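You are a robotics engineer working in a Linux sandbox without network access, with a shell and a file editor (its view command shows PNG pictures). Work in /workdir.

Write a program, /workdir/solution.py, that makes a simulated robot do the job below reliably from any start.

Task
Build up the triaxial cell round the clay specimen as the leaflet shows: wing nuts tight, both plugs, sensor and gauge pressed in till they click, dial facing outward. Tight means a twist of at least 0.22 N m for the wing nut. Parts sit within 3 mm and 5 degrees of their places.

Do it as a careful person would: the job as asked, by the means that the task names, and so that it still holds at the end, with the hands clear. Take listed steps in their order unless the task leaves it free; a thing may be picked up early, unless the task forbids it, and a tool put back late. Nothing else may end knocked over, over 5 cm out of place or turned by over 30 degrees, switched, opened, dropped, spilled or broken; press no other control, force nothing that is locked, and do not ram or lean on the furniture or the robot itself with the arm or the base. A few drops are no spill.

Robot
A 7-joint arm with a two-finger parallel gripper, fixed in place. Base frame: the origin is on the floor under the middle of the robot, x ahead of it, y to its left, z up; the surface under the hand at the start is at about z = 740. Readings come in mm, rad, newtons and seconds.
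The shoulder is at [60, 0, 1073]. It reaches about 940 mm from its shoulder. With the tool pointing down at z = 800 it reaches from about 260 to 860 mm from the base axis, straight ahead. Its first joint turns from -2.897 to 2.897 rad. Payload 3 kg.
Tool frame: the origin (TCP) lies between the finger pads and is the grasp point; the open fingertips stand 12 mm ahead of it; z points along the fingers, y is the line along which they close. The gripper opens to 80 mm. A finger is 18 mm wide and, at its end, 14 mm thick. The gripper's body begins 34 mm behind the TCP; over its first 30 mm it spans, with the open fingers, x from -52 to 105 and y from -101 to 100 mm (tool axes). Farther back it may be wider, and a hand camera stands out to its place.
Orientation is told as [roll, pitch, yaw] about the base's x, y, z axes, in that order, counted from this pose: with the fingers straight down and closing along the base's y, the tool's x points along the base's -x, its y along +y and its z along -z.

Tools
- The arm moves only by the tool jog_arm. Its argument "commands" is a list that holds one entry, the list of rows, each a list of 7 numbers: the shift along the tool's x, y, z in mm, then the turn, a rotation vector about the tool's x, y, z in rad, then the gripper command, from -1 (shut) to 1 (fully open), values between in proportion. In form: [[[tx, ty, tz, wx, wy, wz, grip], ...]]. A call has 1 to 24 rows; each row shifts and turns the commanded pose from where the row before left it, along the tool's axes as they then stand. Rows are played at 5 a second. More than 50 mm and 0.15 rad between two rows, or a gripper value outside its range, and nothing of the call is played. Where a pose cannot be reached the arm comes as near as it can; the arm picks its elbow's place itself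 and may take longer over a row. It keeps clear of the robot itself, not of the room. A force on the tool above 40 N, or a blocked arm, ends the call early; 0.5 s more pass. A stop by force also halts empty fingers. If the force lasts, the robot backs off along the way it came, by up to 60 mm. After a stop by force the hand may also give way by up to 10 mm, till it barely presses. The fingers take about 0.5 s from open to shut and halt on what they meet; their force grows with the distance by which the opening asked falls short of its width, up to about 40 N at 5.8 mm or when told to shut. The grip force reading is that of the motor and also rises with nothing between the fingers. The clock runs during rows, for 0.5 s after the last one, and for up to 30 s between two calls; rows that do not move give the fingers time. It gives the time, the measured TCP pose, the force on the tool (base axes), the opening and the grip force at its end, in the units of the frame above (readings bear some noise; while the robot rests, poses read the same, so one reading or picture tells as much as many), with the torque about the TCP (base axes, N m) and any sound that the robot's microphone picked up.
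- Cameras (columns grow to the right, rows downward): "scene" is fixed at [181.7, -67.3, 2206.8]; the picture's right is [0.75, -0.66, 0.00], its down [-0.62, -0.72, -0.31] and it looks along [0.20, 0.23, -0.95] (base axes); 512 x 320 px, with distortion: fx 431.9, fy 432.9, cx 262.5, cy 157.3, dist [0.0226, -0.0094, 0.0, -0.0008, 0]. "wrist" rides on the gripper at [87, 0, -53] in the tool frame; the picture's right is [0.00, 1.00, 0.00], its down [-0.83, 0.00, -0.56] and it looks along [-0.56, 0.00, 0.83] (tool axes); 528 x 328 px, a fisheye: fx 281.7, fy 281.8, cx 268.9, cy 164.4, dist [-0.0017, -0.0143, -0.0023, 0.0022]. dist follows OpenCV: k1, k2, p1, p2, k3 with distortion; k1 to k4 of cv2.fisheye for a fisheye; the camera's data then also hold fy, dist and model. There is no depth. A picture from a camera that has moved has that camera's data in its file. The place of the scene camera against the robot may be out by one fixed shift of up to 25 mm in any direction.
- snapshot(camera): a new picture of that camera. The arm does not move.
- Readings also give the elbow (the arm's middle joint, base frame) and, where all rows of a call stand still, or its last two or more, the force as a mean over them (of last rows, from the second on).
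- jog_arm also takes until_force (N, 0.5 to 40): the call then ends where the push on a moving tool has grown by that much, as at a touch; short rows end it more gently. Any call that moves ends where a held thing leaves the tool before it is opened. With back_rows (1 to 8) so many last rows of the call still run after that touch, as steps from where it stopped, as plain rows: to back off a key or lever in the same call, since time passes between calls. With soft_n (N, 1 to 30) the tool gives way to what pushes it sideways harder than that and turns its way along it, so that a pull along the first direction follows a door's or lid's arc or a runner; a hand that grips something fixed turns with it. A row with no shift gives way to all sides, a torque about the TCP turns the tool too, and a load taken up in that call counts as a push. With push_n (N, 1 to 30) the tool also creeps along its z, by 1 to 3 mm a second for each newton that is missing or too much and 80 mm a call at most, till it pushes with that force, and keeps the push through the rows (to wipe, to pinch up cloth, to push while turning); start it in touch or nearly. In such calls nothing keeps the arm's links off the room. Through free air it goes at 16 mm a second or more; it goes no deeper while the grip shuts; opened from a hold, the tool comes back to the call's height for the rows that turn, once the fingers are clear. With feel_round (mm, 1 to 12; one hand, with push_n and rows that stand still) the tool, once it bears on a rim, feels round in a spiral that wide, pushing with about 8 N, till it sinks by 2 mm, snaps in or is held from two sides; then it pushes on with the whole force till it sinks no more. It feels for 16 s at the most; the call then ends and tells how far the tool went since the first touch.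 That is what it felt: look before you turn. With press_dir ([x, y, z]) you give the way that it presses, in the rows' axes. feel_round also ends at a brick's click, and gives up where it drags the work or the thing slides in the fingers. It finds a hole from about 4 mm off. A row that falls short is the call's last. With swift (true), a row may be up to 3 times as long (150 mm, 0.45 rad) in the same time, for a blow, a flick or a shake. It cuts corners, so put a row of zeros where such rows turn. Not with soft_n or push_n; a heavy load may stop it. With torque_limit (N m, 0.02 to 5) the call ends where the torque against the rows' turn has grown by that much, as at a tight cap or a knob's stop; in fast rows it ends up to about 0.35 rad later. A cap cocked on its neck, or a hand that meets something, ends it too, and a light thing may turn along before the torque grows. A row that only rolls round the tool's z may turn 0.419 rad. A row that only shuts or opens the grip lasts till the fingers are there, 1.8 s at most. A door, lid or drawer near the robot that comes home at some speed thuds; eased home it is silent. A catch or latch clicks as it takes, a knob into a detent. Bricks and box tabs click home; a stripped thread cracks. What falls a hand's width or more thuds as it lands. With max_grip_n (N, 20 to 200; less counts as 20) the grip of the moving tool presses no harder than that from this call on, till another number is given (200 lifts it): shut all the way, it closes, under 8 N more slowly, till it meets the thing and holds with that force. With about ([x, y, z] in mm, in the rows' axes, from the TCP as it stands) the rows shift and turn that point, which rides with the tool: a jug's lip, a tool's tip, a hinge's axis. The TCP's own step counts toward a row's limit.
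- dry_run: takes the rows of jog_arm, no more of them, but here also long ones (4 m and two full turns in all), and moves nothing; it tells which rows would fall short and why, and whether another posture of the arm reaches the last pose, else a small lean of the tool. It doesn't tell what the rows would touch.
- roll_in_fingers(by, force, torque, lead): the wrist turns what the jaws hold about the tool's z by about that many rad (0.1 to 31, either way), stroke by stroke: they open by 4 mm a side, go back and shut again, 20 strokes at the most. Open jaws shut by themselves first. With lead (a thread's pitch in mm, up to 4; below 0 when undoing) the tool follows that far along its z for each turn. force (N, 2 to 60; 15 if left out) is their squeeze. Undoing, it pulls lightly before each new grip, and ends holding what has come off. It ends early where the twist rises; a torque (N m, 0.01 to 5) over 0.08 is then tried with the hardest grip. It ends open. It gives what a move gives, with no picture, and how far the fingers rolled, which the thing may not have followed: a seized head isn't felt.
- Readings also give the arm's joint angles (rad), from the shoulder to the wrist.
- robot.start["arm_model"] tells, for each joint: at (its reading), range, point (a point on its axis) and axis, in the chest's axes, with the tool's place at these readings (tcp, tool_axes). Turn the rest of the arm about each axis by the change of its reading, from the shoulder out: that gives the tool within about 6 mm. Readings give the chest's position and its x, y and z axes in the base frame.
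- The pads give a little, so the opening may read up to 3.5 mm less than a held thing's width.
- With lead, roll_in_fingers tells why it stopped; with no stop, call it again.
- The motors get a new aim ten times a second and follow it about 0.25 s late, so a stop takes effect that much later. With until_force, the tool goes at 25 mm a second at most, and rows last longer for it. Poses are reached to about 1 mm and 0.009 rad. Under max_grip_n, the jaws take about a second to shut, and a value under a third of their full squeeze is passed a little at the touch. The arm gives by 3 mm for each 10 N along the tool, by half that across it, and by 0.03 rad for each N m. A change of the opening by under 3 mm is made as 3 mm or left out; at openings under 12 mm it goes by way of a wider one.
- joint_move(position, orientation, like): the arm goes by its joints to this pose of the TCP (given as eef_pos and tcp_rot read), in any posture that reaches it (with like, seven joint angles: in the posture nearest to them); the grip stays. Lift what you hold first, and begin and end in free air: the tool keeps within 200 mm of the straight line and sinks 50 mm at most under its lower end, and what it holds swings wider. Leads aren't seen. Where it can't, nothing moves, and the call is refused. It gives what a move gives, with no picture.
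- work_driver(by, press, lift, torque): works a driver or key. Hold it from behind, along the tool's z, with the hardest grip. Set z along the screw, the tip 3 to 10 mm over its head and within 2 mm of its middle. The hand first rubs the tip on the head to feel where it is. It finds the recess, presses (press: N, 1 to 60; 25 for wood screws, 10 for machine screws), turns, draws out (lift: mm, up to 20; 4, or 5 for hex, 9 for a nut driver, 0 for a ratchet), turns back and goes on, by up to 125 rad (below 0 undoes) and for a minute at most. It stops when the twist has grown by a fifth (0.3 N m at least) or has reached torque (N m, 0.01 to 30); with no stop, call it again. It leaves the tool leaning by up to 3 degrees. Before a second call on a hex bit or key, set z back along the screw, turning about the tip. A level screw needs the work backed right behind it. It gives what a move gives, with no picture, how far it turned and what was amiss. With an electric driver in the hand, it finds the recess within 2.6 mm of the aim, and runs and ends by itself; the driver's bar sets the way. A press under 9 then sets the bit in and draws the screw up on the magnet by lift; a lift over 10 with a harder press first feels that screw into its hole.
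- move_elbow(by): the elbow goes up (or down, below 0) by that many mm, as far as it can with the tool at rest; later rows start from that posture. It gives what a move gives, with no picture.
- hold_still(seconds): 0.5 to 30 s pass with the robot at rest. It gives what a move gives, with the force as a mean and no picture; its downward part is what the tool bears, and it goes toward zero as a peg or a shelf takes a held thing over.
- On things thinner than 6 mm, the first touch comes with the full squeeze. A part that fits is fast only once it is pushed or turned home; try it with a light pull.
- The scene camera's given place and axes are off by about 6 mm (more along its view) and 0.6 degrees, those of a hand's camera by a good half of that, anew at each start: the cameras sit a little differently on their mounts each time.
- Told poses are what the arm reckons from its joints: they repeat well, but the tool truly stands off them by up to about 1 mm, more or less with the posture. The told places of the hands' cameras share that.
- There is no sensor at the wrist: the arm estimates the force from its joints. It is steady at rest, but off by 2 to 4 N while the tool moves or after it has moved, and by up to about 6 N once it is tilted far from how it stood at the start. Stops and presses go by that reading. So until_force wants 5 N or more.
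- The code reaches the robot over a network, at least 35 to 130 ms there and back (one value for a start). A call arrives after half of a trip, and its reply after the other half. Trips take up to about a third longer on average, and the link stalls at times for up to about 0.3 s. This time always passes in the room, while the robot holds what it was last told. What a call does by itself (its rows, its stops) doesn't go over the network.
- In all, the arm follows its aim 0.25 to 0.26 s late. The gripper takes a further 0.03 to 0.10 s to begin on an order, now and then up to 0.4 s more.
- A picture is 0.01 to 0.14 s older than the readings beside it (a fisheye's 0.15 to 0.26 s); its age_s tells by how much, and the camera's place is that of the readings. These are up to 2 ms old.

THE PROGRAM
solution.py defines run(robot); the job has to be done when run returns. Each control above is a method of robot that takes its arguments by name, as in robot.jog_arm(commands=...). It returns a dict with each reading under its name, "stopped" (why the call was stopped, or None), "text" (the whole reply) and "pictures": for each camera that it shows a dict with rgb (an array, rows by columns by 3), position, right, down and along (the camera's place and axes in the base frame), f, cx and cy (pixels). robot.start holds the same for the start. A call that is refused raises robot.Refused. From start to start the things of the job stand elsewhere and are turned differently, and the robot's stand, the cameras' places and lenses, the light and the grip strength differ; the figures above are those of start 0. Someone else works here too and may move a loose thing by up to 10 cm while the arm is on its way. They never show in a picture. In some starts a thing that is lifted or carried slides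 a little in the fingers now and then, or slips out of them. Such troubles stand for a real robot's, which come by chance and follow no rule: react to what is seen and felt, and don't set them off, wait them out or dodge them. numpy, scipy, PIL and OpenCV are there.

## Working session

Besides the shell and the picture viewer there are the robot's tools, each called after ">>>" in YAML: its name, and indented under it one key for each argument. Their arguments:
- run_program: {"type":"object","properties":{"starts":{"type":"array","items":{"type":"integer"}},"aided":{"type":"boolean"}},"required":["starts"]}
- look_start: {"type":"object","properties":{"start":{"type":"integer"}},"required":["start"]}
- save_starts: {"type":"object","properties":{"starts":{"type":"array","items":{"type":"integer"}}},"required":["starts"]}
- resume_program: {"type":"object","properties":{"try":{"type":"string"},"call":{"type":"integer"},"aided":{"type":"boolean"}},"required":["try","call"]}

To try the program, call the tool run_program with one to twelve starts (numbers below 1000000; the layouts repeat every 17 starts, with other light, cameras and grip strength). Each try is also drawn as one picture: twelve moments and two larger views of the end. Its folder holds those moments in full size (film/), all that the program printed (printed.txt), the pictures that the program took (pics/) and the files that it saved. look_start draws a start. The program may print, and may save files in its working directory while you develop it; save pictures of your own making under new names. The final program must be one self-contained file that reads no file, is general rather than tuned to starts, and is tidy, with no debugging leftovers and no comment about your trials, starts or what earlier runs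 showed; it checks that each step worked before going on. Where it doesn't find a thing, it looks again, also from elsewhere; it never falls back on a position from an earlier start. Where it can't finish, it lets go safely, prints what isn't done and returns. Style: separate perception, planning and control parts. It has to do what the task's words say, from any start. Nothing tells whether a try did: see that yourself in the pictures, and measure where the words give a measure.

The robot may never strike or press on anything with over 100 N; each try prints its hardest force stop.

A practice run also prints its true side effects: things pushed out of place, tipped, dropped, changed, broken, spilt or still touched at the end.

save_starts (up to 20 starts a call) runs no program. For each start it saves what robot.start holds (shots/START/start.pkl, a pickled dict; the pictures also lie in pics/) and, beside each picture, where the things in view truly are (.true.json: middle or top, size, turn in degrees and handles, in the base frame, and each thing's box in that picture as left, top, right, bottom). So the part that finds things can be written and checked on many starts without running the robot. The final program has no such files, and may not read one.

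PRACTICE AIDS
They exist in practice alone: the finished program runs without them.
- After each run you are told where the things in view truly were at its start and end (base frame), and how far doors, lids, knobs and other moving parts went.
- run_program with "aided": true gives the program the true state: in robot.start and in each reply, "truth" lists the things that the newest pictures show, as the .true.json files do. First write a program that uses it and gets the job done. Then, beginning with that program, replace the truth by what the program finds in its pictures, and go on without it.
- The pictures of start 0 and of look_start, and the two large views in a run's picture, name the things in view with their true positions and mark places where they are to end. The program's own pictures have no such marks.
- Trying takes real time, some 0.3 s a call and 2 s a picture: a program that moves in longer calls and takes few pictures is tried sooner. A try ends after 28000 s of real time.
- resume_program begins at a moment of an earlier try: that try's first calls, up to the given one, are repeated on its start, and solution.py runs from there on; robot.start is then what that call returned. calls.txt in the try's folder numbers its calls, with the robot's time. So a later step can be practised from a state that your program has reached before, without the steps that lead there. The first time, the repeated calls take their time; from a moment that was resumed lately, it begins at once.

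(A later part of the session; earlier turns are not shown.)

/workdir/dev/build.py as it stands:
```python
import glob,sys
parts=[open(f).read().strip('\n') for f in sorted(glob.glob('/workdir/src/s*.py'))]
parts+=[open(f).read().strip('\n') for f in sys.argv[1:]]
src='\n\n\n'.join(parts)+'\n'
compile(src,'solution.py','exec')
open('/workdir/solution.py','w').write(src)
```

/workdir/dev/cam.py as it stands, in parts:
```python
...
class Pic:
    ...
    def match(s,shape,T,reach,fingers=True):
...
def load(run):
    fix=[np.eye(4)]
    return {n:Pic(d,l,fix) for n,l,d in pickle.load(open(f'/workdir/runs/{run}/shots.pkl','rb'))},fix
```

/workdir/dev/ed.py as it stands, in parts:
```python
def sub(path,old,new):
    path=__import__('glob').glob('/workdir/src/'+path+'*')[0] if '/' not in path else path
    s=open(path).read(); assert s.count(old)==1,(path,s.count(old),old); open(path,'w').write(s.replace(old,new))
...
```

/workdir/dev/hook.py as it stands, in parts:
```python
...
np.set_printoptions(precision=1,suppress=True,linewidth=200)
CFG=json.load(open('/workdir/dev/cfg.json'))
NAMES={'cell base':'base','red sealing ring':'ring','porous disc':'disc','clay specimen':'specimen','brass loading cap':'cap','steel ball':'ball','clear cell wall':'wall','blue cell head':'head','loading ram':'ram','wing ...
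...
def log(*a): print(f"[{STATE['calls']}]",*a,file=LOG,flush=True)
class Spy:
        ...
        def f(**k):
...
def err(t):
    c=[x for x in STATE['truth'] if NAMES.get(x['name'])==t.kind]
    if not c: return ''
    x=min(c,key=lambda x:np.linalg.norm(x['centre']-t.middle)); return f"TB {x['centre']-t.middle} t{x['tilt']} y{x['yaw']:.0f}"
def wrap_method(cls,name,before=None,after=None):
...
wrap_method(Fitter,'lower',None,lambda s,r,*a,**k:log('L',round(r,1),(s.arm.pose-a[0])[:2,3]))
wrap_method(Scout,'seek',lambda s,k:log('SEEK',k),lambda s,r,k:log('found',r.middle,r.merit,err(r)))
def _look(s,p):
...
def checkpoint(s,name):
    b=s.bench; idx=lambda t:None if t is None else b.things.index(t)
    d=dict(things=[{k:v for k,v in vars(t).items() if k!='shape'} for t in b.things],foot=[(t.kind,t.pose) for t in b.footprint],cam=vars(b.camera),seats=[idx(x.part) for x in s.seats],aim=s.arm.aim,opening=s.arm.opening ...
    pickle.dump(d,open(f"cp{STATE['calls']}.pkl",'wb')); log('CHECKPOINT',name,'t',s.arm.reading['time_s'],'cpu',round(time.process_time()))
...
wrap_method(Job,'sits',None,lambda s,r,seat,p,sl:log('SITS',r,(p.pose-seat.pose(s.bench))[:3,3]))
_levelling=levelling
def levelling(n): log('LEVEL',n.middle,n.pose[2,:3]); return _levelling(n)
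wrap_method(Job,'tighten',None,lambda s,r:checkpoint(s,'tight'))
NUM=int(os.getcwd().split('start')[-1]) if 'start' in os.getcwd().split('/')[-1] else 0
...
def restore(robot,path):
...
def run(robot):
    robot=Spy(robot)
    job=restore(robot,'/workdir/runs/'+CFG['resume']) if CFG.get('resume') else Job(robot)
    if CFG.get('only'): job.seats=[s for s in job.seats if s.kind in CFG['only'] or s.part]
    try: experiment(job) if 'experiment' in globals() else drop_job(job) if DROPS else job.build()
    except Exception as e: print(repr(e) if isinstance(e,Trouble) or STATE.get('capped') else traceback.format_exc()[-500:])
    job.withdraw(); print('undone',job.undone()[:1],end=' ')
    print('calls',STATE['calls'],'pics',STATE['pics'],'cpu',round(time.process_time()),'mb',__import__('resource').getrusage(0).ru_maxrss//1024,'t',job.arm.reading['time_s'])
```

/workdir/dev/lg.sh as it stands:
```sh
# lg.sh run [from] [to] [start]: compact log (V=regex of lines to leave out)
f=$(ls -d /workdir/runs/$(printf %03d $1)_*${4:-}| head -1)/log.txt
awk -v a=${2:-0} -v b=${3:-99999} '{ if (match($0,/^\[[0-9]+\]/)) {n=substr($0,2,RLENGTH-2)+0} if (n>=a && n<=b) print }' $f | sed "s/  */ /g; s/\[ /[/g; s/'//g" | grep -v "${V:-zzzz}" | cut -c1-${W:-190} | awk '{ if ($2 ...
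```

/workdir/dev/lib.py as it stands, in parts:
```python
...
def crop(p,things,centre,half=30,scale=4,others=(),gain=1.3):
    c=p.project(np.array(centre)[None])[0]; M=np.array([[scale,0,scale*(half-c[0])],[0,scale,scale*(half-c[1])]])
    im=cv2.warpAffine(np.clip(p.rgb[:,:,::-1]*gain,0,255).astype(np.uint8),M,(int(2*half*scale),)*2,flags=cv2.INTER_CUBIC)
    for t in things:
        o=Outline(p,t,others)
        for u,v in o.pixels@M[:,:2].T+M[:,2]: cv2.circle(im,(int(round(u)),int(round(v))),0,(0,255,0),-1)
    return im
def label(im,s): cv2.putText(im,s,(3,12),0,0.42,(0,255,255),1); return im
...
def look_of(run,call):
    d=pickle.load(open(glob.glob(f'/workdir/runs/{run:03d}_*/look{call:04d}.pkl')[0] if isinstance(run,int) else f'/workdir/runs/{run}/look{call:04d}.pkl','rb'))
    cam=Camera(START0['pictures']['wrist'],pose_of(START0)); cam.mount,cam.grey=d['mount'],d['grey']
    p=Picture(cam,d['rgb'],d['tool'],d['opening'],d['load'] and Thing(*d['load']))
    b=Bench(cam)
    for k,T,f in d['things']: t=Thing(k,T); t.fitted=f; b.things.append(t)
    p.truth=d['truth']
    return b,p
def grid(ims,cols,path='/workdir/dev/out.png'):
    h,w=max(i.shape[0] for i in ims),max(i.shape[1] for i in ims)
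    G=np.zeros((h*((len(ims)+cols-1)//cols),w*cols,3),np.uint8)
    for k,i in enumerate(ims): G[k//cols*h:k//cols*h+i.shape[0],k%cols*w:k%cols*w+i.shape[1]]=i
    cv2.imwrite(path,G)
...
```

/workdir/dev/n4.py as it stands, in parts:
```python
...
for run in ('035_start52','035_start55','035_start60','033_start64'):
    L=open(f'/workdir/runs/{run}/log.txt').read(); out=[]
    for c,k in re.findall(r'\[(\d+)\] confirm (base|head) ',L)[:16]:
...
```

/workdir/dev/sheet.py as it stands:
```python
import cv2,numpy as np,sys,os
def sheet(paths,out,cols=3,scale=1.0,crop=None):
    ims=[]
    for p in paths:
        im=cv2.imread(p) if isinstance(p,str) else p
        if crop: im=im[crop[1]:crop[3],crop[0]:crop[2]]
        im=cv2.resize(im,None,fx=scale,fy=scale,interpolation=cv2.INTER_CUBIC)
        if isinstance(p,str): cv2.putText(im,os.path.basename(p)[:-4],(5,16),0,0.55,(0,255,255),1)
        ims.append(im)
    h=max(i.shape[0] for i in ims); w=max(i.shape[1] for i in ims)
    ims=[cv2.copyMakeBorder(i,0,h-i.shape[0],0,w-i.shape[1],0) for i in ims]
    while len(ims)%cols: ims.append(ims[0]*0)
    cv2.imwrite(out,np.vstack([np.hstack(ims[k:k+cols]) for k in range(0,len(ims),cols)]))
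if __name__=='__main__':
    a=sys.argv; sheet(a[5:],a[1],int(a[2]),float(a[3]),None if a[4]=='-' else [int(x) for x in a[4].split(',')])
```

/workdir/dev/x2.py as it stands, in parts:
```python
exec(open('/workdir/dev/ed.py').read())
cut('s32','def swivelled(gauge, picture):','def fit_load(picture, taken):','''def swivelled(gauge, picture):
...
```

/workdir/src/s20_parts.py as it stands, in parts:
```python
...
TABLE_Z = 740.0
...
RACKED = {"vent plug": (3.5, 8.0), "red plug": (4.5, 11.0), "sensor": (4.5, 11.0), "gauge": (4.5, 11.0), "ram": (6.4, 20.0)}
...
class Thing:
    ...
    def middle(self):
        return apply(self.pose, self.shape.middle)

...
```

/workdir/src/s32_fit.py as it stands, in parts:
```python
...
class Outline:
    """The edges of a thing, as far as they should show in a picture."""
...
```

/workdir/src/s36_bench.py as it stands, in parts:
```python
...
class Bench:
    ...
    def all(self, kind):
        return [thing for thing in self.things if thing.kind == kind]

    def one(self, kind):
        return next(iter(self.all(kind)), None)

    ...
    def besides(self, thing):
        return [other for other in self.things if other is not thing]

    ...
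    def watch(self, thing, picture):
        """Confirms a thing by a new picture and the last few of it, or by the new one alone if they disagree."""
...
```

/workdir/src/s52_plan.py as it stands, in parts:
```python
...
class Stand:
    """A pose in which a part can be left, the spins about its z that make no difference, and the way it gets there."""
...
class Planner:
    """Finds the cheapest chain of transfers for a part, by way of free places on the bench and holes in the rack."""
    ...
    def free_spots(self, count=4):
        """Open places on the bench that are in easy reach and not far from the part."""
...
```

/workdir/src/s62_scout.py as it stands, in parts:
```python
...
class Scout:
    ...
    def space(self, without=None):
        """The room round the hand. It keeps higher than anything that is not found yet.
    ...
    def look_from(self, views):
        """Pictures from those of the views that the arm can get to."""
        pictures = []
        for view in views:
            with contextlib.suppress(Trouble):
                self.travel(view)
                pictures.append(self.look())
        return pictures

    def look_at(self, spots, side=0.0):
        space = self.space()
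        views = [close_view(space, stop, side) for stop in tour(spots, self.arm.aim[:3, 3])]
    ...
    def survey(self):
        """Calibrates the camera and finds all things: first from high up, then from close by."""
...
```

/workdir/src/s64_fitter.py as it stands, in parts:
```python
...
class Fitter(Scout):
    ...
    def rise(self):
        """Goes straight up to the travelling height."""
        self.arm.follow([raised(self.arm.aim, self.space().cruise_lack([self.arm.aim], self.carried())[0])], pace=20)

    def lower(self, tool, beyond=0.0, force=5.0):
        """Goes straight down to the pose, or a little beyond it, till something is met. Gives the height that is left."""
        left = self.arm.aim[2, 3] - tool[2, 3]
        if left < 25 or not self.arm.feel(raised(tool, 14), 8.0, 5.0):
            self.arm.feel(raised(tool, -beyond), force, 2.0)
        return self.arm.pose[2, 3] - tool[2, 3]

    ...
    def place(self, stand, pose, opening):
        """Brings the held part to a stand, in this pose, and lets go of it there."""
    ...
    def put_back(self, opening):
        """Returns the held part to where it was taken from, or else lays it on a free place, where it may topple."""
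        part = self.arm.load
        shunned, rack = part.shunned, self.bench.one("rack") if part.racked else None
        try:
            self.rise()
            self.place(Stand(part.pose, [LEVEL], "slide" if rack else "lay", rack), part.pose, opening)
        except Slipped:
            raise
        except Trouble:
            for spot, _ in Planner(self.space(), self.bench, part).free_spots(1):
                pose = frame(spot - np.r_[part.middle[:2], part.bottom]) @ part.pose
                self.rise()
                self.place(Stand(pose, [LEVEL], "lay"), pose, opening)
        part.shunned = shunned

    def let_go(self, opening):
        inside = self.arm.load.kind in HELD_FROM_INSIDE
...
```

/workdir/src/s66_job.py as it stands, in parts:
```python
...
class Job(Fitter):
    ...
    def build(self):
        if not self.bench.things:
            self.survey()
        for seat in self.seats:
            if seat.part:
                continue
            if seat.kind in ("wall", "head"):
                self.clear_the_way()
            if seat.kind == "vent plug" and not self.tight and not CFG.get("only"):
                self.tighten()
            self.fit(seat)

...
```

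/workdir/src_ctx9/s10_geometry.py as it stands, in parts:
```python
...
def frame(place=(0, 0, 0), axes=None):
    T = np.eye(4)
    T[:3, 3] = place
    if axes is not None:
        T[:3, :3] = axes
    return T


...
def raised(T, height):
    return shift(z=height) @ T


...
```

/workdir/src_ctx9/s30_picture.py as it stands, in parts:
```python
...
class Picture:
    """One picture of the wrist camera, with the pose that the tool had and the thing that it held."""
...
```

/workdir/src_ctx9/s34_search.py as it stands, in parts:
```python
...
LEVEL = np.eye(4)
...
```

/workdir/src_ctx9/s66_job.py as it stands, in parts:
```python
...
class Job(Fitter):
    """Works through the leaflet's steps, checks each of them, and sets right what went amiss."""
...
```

```bash
cd /workdir
cat > dev/x3.py <<'E'
exec(open('/workdir/dev/ed.py').read())
sub('s64','''        except Trouble:
            for spot, _ in Planner(self.space(), self.bench, part).free_spots(1):
                pose = frame(spot - np.r_[part.middle[:2], part.bottom]) @ part.pose
                self.rise()
                self.place(Stand(pose, [LEVEL], "lay"), pose, opening)
''','''        except Trouble:
            spots = Planner(self.space(), self.bench, part).free_spots(1)
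            if not spots:
                raise
            pose = frame(spots[0][0] - np.r_[part.middle[:2], part.bottom]) @ part.pose
            self.rise()
            self.place(Stand(pose, [LEVEL], "lay"), pose, opening)
''')
sub('s66','''        with contextlib.suppress(Trouble):
            if self.arm.load:
                self.lower(raised(self.arm.aim, TABLE_Z - self.arm.aim[2, 3]))
''','''        with contextlib.suppress(Trouble):
            if self.arm.load:
                self.put_back(self.arm.width - 10)
        with contextlib.suppress(Trouble):
            if self.arm.load:
                self.lower(raised(self.arm.aim, TABLE_Z - self.arm.aim[2, 3]))
''')
sub('s66','''        if not self.bench.things:
            self.survey()
        for seat in self.seats:
            if seat.part:
                continue
''','''        self.survey()
        for seat in self.seats:
''')
sub('s66',''' and not self.tight and not CFG.get("only"):''',':')
s=open('/workdir/dev/hook.py').read()
s=s.replace("CFG=json.load(open('/workdir/dev/cfg.json'))",'CFG={"save":True,"cap":3800,"chance":0.6,"most":{"nut":3}}')
s=s.replace("_levelling=levelling\ndef levelling(n): log('LEVEL',n.middle,n.pose[2,:3]); return _levelling(n)\n","")
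s=s.replace("if k!='shape'}","if k not in('shape','views')}")
s=s.replace("wrap_method(Scout,'seek',","wrap_method(Scout,'seek_lost',lambda s,t:log('SEEK LOST',t[0],t[1]),lambda s,r,t:log('found',*((r.middle,round(r.merit,2),err(r)) if r else ('NOTHING',))))\nwrap_method(Bench,'lose',lambda s,t,*a:log('LOSE',t.kind,t.middle))\nwrap_method(Scout,'seek',")
s=s.replace("""    job=restore(robot,'/workdir/runs/'+CFG['resume']) if CFG.get('resume') else Job(robot)
    if CFG.get('only'): job.seats=[s for s in job.seats if s.kind in CFG['only'] or s.part]
""","""    job=restore(robot,'/workdir/runs/'+CFG['resume']) if CFG.get('resume') else Job(robot)
    if CFG.get('resume'):
        job.survey=lambda:None; _fit=job.fit; job.fit=lambda seat:seat.part or _fit(seat); _t=job.tighten; job.tighten=lambda:job.tight or _t()
""")
open('/workdir/dev/hook.py','w').write(s)
E
python3 dev/x3.py; cat dev/ed.py; python3 dev/build.py dev/hook.py; cat dev/v12.py; V='confirm\|jog_' N=60 bash dev/lg.sh 38 1230 1300 59
```

```text
def sub(path,old,new):
    path=__import__('glob').glob('/workdir/src/'+path+'*')[0] if '/' not in path else path
    s=open(path).read(); assert s.count(old)==1,(path,s.count(old),old); open(path,'w').write(s.replace(old,new))
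def cut(path,a,b,new=''):
    path=__import__('glob').glob('/workdir/src/'+path+'*')[0] if '/' not in path else path
    s=open(path).read(); i=s.index(a); j=s.index(b,i) if b else len(s); open(path,'w').write(s[:i]+new+s[j:])
exec(open('/workdir/dev/lib.py').read())
run=sys.argv[1]; kind=sys.argv[2]; at=np.array(eval(sys.argv[3]),float); half=int(os.environ.get('H',28)); ims=[]
for c in map(int,sys.argv[4:]):
    b,p=look_of(run,c)
    t=min([t for t in b.things if t.kind==kind] or [Thing(kind,frame(at))],key=lambda t:np.linalg.norm(t.middle-at))
    ims.append(label(crop(p,[t] if os.environ.get('O') else [],at,half,130/half,gain=1.6),str(c)))
grid(ims,4)
 | L10.7 [-0.10.2] | L10.8 [-0.7-0.1] | L10.7 [-0.20.2] | L10.8 [0.2-0.4] | L10.7 [-0.10.4] | L-1.0 [-0.4-0.3]
[1249] PICK gauge [756.4 148. 792.3] cost 13 tilt 16 16 -> press base w 50.0 True 61.0
[1255] picked False 79.6
[1255] PICK gauge [768.3 152.9 792.3] cost 13 tilt 16 16 -> press base w 50.0 True 61.0 | L-0.3 [-0.10.1]
[1270] picked True 49.2
[1274] in hand gauge 
[1277] in hand gauge  | L0.3 [0.5-0.2] | L-19.1 [-0.3-0.2]
[1291] SITS None [0. 0. 0.]
[1291] SEEK gauge
```

```bash
cd /workdir; ls runs/038_start59/look12[4-7]*; grep -n 'gauge' runs/038_start59/log.txt | tail -22 | cut -c1-170; cat > dev/t1.py <<'E'
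exec(open('/workdir/dev/lib.py').read())
run='038_start59'
calls=[1255,1260,1263]
b,p0=look_of(run,1255)
g=b.one('gauge'); print(g.pose, g.middle)
P=[]
for c in calls:
    bb,p=look_of(run,c); p.camera=b.camera; P.append(Picture(b.camera,p.rgb,p.tool,p.opening))
print([ (t['name'],t['centre'],t['tilt'],t['yaw']) for t in p.truth if 'gauge' in t['name']])
g.racked=True
ims=[]
for p in P:
    t0=time.time(); m=b.watch(g,p); print(m,g.middle,g.pose[:3,2],len(g.views),time.time()-t0)
    ims.append(crop(p,[g],g.middle,60,2.5,b.besides(g),1.5))
grid(ims,3)
E
python3 dev/t1.py
```

```text
runs/038_start59/look1255.pkl
runs/038_start59/look1260.pkl
runs/038_start59/look1263.pkl
runs/038_start59/look1274.pkl
runs/038_start59/look1277.pkl
380:[1255] confirm gauge 0.14 moved [11.8  4.9 -0. ] 0.002 
382:[1255] PICK gauge [768.3 152.9 792.3] cost 13 tilt 16 16 -> press base w 50.0 True 61.0
383:[1260] confirm gauge 0.12 moved [ 0.1 -0.2 -0. ] 0.013 
384:[1263] confirm gauge 0.18 moved [-0.1  0.1 -0. ] 0.01 
387:[1274] in hand gauge 
389:[1277] in hand gauge 
396:[1291] SEEK gauge
397:[1320] adopt gauge [484.  352.8 773. ] (array([483.3, 351.7, 773. ]), np.float64(0.45), [0.0, -1.0, -0.0], '') 
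401:[1333] confirm gauge 0.56 moved [-0.9 -0.2 -0. ] 0.013 
404:[1346] confirm gauge 0.56 moved [-1.   0.1 -0. ] 0.024 
407:[1359] confirm gauge 0.56 moved [-0.6 -0.1  0. ] 0.01 
410:[1372] confirm gauge 0.57 moved [ 0.1  0.  -0. ] 0.0 
413:[1385] confirm gauge 0.55 moved [ 0.  -0.1 -0. ] 0.0 
416:[1398] confirm gauge 0.56 moved [ 0.1  0.1 -0. ] 0.002 
419:[1411] confirm gauge 0.55 moved [ 0.1 -0.3  0. ] 0.003 
422:[1424] confirm gauge 0.56 moved [ 1.1  0.4 -0. ] 0.026 
425:[1437] confirm gauge 0.57 moved [-0.3  0.2 -0. ] 0.006 
428:[1450] confirm gauge 0.55 moved [-0.9 -0.2  0. ] 0.017 
431:[1463] confirm gauge 0.55 moved [1.4 0.2 0. ] 0.032 
434:[1476] confirm gauge 0.56 moved [ 0.  -0.1 -0. ] 0.003 
437:[1489] confirm gauge 0.57 moved [ 0.1 -0.1 -0. ] 0.003 
438:[1489] TROUBLE fit the gauge could not be fitted
[[ -0.87   0.5   -0.   756.43]
 [ -0.5   -0.87  -0.   148.  ]
 [ -0.    -0.     1.   753.  ]
 [  0.     0.     0.     1.  ]] [756.43 148.   792.3 ]
[]
0.13909996428624574 [764.98 150.59 792.12] [0.28 0.1  0.96] 1 0.20593547821044922
0.23247708102652037 [765.17 150.37 792.12] [0.28 0.1  0.96] 2 0.38077688217163086
0.2243165359658515 [765.25 150.3  792.12] [0.28 0.1  0.96] 3 0.44025588035583496
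```

View /workdir/dev/out.png

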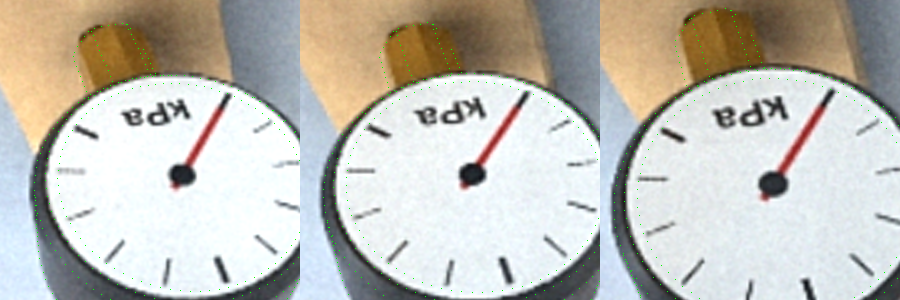

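```bash
cd /workdir; ls runs/038_start53/ | grep -c look;  V='jog_\|in hand' N=50 W=150 bash dev/lg.sh 38 1050 1120 53; cat > dev/t2.py <<'E'
exec(open('/workdir/dev/lib.py').read())
run='038_start53'
calls=sorted(int(f[-8:-4]) for f in glob.glob(f'/workdir/runs/{run}/look*.pkl')); calls=[c for c in calls if 1055<=c<=1115]
b,p0=look_of(run,calls[0])
g=min([t for t in b.all('nut') if not t.fitted],key=lambda t:np.linalg.norm((t.middle-p0.tool[:3,3])[:2]))
ims=[]
for c in calls:
    bb,p=look_of(run,c); p=Picture(b.camera,p.rgb,p.tool,p.opening)
    if np.linalg.norm((g.middle-p.tool[:3,3])[:2])>80 or p.opening<70: continue
    t0=time.time(); m=b.watch(g,p); print(c,round(m,2),g.middle,g.pose[2,:3],len(g.views),round(time.time()-t0,1),round(Outline(p,g).share,2))
    ims.append(label(crop(p,[g],g.middle,50,2.5,b.besides(g),1.5),str(c)))
grid(ims[:12],4)
E
python3 dev/t2.py
```

```text
182
 | L0.7 [0.7-0.2]
[1054] PICK nut [630.3 -118.8 749.5] cost 26 tilt 30 32 -> set None w 45.6 False 56.6
[1059] confirm nut 0.2 moved [-1.3 -3.8 0. ] 3.142 TB [1. 0.9 -0.5] t90 y88
[1059] picked False 79.8
[1059] PICK nut [629. -123.9 749.5] cost 25 tilt 15 47 -> set None w 45.6 False 56.6
[1065] confirm nut 0.23 moved [-2.7 -2.6 4.6] 3.08 TB [5.3 0.8 0.8] t90 y88
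[1065] picked False 79.8
[1065] PICK nut [624.7 -123.8 748.2] cost 39 tilt 30 0 -> set None w 45.6 False 56.6
[1071] confirm nut 0.23 moved [2.3 2.4 -4.6] 3.084 TB [1.4 0.9 -0.5] t90 y88
[1071] picked False 79.8
[1071] PICK nut [628.6 -123.9 749.5] cost 25 tilt 15 47 -> set None w 45.6 False 56.6
[1077] confirm nut 0.23 moved [1.1 -1.7 0. ] 3.142 TB [0.3 0.2 -0.5] t90 y88
[1077] picked False 79.8
[1077] PICK nut [629.7 -123.2 749.5] cost 26 tilt 30 32 -> set None w 45.6 False 56.6
[1083] confirm nut 0.25 moved [-0.6 1.9 0. ] 3.142 TB [0.8 0.9 -0.5] t90 y88
[1083] picked False 79.8
[1083] PICK nut [629.2 -123.9 749.5] cost 25 tilt 15 47 -> set None w 45.6 False 56.6
[1089] confirm nut 0.23 moved [-2.7 -2.6 4.6] 3.079 TB [5.2 0.8 0.8] t90 y88
[1089] picked False 79.8
[1089] PICK nut [624.8 -123.8 748.2] cost 39 tilt 30 0 -> set None w 45.6 False 56.6
[1095] confirm nut 0.22 moved [2.4 3.5 -4.6] 3.071 TB [1.2 0.4 -0.5] t90 y88
[1095] picked False 79.8
[1095] PICK nut [628.8 -123.4 749.5] cost 25 tilt 15 47 -> set None w 45.6 False 56.6
[1101] confirm nut 0.22 moved [-2.3 -4.3 4.6] 3.071 TB [5.1 1.6 0.8] t90 y88
[1101] picked False 79.8
[1101] PICK nut [624.9 -124.6 748.2] cost 39 tilt 30 0 -> set None w 45.6 False 56.6
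[1107] confirm nut 0.24 moved [2.3 3.7 -4.6] 3.074 TB [1.2 0.8 -0.5] t90 y88
[1107] picked False 79.8
[1107] PICK nut [628.8 -123.8 749.5] cost 25 tilt 15 47 -> set None w 45.6 False 56.6
[1113] confirm nut 0.21 moved [0.8 -0.2 0.5] 0.332 TB [0.3 0.4 -0.7] t90 y88
[1113] picked False 79.8
[1113] TROUBLE fit the wing nut 4 could not be fitted
1059 0.2 [ 628.98 -123.91  749.5 ] [ 0.  1. -0.] 1 0.8 1.0
1065 0.39 [ 629.43 -123.32  749.43] [ 0.33  0.95 -0.02] 2 2.5 1.0
1071 0.43 [ 629.5  -123.18  749.43] [ 0.33  0.95 -0.02] 3 2.1 1.0
1077 0.45 [ 629.53 -123.28  749.43] [ 0.33  0.95 -0.02] 4 3.1 1.0
1083 0.46 [ 629.54 -123.27  749.43] [ 0.33  0.95 -0.02] 4 3.1 1.0
1089 0.45 [ 629.59 -123.12  749.43] [ 0.33  0.95 -0.02] 4 2.8 1.0
1095 0.46 [ 629.56 -123.08  749.43] [ 0.33  0.95 -0.02] 4 2.8 1.0
1101 0.46 [ 629.54 -123.    749.43] [ 0.33  0.95 -0.02] 4 2.9 1.0
1107 0.48 [ 629.55 -123.26  749.43] [ 0.33  0.95 -0.02] 4 4.1 1.0
1113 0.47 [ 629.49 -123.44  749.43] [ 0.33  0.95 -0.02] 4 3.4 1.0
```

```bash
cd /workdir; cat dev/mock.py; head -30 dev/p13.py
```

```text
exec(open('/workdir/dev/lib.py').read())
CFG={}; log=lambda *a:print('  ',*a)
job=job_of('036_start63/cp487.pkl'); kin=job.kinematics
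class Fake:
    Refused=RuntimeError; T=job.arm.aim; q=kin.reach([T])[0][0]; w=80; n=0
    def rd(s): return dict(eef_pos=s.T[:3,3].tolist(),tcp_rot=orientation_of(s.T).tolist(),width=s.w,text='',stopped=None,**{'joint angles':s.q.tolist()})
    def jog_arm(s,commands,**k):
        s.n+=1; assert len(commands[0])<=24
        for r in commands[0]: s.T=s.T@frame(r[:3])@turn(r[3:6]); s.w=40*(r[6]+1); s.q=kin.solve([s.T],s.q,8)[0][0]
        if 'torque_limit' in k and s.n<60: print('stroke',len(commands[0]),round(s.q[6],2),end='; ')
        return s.rd()
    def dry_run(s,commands): return {}
    def hold_still(s,seconds): return s.rd()
f=Fake(); job.arm.robot=f; job.arm.reading=f.rd()
b=job.bench; nut=[t for t in b.all('nut') if t.fitted][0]
job.look=lambda:None; b.confirm=lambda *a:True
print(job.tighten_nut(nut)); f.n=0; print(job.run_down(nut))
n=b.loose('nut'); n.pose=n.pose@turn_z(0.33); print(n.rolled,n.pose[:3,3]); t=job.plan(n); print(n.rolled,n.pose[:3,3],n.shunned[0])
job.arm.load=n; job.grasp=t.hold.pose
try: job.put_screw(nut.pose@FINGERS_DOWN)
except Trouble as e: print(e)
exec(open('/workdir/dev/lib.py').read())
import re
ims=[]
for run in sorted(glob.glob('/workdir/runs/03[678]_*')):
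    for l in open(run+'/log.txt') if os.path.exists(run+'/log.txt') else []:
        if 'in hand gauge' in l:
            c=int(l[1:l.index(']')])
            try: b,p=look_of(os.path.basename(run),c)
            except Exception: continue
            g=p.load; p.load=None; t0=time.time(); n=swivelled(g,p); C=np.array(CURVE); d=inverse(g.pose)@n.pose
            print(run[-9:],c,'ang %.2f'%turn_vector(d)[1],'peak %.2f'%((C.argmax()-40)/100),'max %.0f nom %.0f'%(C.max(),C[40]),'side',np.maximum(C[:max(1,C.argmax()-8)].max(),C[min(80,C.argmax()+8):].max()).round(0),'t%.1f'%(time.time()-t0))
            if len(ims)<30 and (not ims or c-last>4 or c<last): ims.append(label(crop(p,[n],apply(n.pose,(0,0,14)),42,2.4),f'{run[-4:]} {c}'))
            last=c
grid(ims,5)
```

```bash
cd /workdir; cat > dev/t3.py <<'E'
exec(open('/workdir/dev/lib.py').read())
import re
for run in sys.argv[1:]:
    L=open(f'/workdir/runs/{run}/log.txt').read().split('\n'); out=[]
    for i,l in enumerate(L):
        m=re.match(r'\[(\d+)\] PICK (.*?) \[(.*?)\]',l)
        if not m: continue
        kind=m[2]; at=np.array(m[3].split(),float)
        c=next((x for x in L[i+1:i+8] if ' confirm '+kind in x),None)
        if not c: continue
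        call=int(c[1:c.index(']')]); old=float(c.split(kind)[1].split()[0])
        try: b,p=look_of(run,call)
        except Exception: continue
        t=min(b.all(kind),key=lambda t:np.linalg.norm(t.middle-at)); t.racked=kind in RACKED and t.upright and t.pose[2,3]>TABLE_Z+2
        sh=Outline(p,t).share; t0=time.time(); was=t.middle; new=b.watch(t,p)
        out.append(f'{kind[:4]}{"R" if t.racked else ""} s{sh:.2f} {old:.2f}>{new:.2f} d{np.linalg.norm(t.middle-was):.1f}'+(f' lean{math.acos(min(1,t.pose[2,2])):.2f}' if t.racked else ''))
    print(run,' | '.join(out))
E
(python3 dev/t3.py 038_start52 038_start1003 > /tmp/a.txt 2>&1 &  python3 dev/t3.py 038_start65 038_start1009 >/tmp/b.txt 2>&1; wait); cat /tmp/a.txt /tmp/b.txt
```

```text
038_start52 ring s1.00 0.60>0.60 d0.1 | disc s1.00 0.70>0.70 d0.2 | spec s1.00 0.56>0.56 d0.3 | disc s1.00 0.68>0.68 d0.3 | cap s1.00 0.67>0.67 d0.3 | ball s1.00 0.47>0.47 d0.4 | wall s1.00 0.17>0.17 d0.2 | head s0.88 0.54>0.54 d0.5 | nut s1.00 0.25>0.25 d0.2 | nut s1.00 0.13>0.13 d3.9 | nut s1.00 0.34>0.34 d0.5 | nut s1.00 0.19>0.19 d3.7 | nut s1.00 0.25>0.25 d0.7 | nut s1.00 0.18>0.18 d4.1 | nut s1.00 0.16>0.16 d0.3 | nut s1.00 0.30>0.30 d0.9 | nut s1.00 0.16>0.27 d3.0 | nut s1.00 0.17>0.31 d2.7 | nut s1.00 0.16>0.25 d4.3 | nut s1.00 0.17>0.26 d1.8 | nut s1.00 0.34>0.34 d0.1 | nut s1.00 0.29>0.29 d3.2 | vent s1.00 0.50>0.50 d1.3 | ram s1.00 0.28>0.28 d0.2 | red  s1.00 0.48>0.48 d0.7 | red  s1.00 0.31>0.31 d4.5 | red  s1.00 0.36>0.36 d0.2 | gaug s0.79 0.36>0.36 d1.2 | gaug s1.00 0.42>0.42 d0.7 | gaugR s1.00 0.20>0.20 d1.5 lean0.00 | sens s1.00 0.28>0.28 d0.7 | sens s1.00 0.31>0.31 d3.1
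038_start1003 ring s1.00 0.60>0.60 d0.7 | ring s1.00 0.60>0.60 d0.4 | disc s1.00 0.69>0.69 d1.0 | disc s1.00 0.68>0.68 d0.8 | spec s1.00 0.50>0.50 d0.9 | disc s1.00 0.68>0.68 d0.2 | cap s1.00 0.57>0.57 d0.7 | ball s1.00 0.48>0.48 d1.3 | red  s1.00 0.31>0.31 d0.9 | wall s0.99 0.13>0.13 d0.4 | head s1.00 0.59>0.59 d0.4 | head s1.00 0.58>0.58 d0.7 | nut s1.00 0.28>0.28 d0.3 | nut s1.00 0.24>0.24 d5.7 | nut s1.00 0.20>0.20 d0.4 | nut s1.00 0.25>0.25 d0.5 | nut s1.00 0.31>0.31 d0.6 | nut s1.00 0.27>0.27 d0.8 | nut s1.00 0.23>0.23 d0.2 | nut s1.00 0.29>0.29 d6.1 | nut s1.00 0.40>0.40 d0.2 | nut s1.00 0.24>0.24 d3.0 | nut s1.00 0.22>0.22 d0.1 | nut s1.00 0.18>0.26 d3.0 | nut s1.00 0.15>0.20 d3.1 | nut s1.00 0.19>0.26 d2.6 | nut s1.00 0.31>0.31 d0.2 | nut s1.00 0.20>0.20 d3.4 | nut s1.00 0.19>0.23 d5.1 | nut s1.00 0.20>0.24 d4.0 | nut s1.00 0.23>0.25 d4.3 | nut s1.00 0.29>0.29 d3.8 | nut s1.00 0.29>0.29 d0.7 | nut s1.00 0.19>0.19 d1.0 | nut s1.00 0.09>0.15 d37.9 | nut s1.00 0.07>0.07 d4.4 | nut s1.00 0.09>0.09 d0.2 | sens s1.00 0.30>0.30 d0.1 | sens s1.00 0.36>0.36 d2.6 | sens s1.00 0.28>0.28 d41.9 | sens s1.00 0.41>0.41 d0.5 | sens s1.00 0.40>0.40 d0.8 | vent s1.00 0.35>0.35 d0.1 | red  s1.00 0.33>0.33 d4.8 | red  s1.00 0.37>0.37 d0.4
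038_start65 ring s1.00 0.57>0.57 d0.4 | disc s1.00 0.69>0.69 d0.1 | spec s0.92 0.53>0.53 d0.6 | spec s1.00 0.60>0.60 d0.3 | disc s1.00 0.68>0.68 d0.1 | cap s1.00 0.65>0.65 d0.4 | ball s1.00 0.32>0.32 d1.5 | red  s0.25 0.12>0.12 d1.1 | wall s0.99 0.13>0.13 d0.0 | head s1.00 0.61>0.61 d0.4 | nut s1.00 0.22>0.22 d0.7 | nut s1.00 0.32>0.32 d1.4 | nut s1.00 0.26>0.26 d0.3 | nut s1.00 0.17>0.27 d3.6 | nut s1.00 0.17>0.27 d2.7 | nut s1.00 0.17>0.25 d2.7 | nut s1.00 0.31>0.31 d0.2 | nut s1.00 0.22>0.31 d2.4 | nut s1.00 0.20>0.20 d4.4 | nut s1.00 0.15>0.24 d0.8 | nut s1.00 0.19>0.31 d3.6 | nut s1.00 0.35>0.35 d0.3 | nut s1.00 0.27>0.27 d2.1 | nut s1.00 0.21>0.21 d0.5 | nut s1.00 0.27>0.27 d0.3 | nut s1.00 0.26>0.26 d1.1 | nut s1.00 0.31>0.31 d0.7 | vent s1.00 0.37>0.37 d0.6 | vent s1.00 0.43>0.43 d3.4 | ram s1.00 0.17>0.17 d0.1 | red  s1.00 0.28>0.28 d5.3 | red  s1.00 0.32>0.32 d0.2 | sens s1.00 0.38>0.38 d0.3 | gaug s1.00 0.38>0.38 d0.5 | gaug s1.00 0.40>0.40 d1.4 | gaugR s1.00 0.32>0.32 d0.4 lean0.00 | sens s1.00 0.26>0.26 d3.9 | sens s1.00 0.31>0.31 d0.4
038_start1009 ring s1.00 0.54>0.54 d0.5 | ring s1.00 0.56>0.56 d0.3 | disc s1.00 0.66>0.66 d0.3 | disc s1.00 0.70>0.70 d0.2 | spec s1.00 0.53>0.53 d0.4 | disc s1.00 0.66>0.66 d0.2 | disc s1.00 0.68>0.68 d0.2 | cap s1.00 0.62>0.62 d0.5 | ball s1.00 0.42>0.42 d1.0 | ball s1.00 0.48>0.48 d1.4 | wall s0.98 0.00>0.00 d0.0 | wall s0.98 0.09>0.09 d0.4 | head s0.99 0.60>0.60 d0.4 | red  s1.00 0.35>0.35 d0.7 | red  s1.00 0.34>0.34 d1.4 | gaug s1.00 0.39>0.39 d0.4 | gaugR s1.00 0.31>0.31 d0.5 lean0.00 | sens s1.00 0.32>0.32 d1.0
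```

```bash
cd /workdir; python3 dev/build.py dev/hook.py; cp -r src src_ctx10; free -m; df -h /workdir | tail -1
```

```text
               total        used        free      shared  buff/cache   available
Mem:            3984         370        3218          13         644        3614
Swap:              0           0           0
/dev/vda        252G  6.5G   75G   8% /
```

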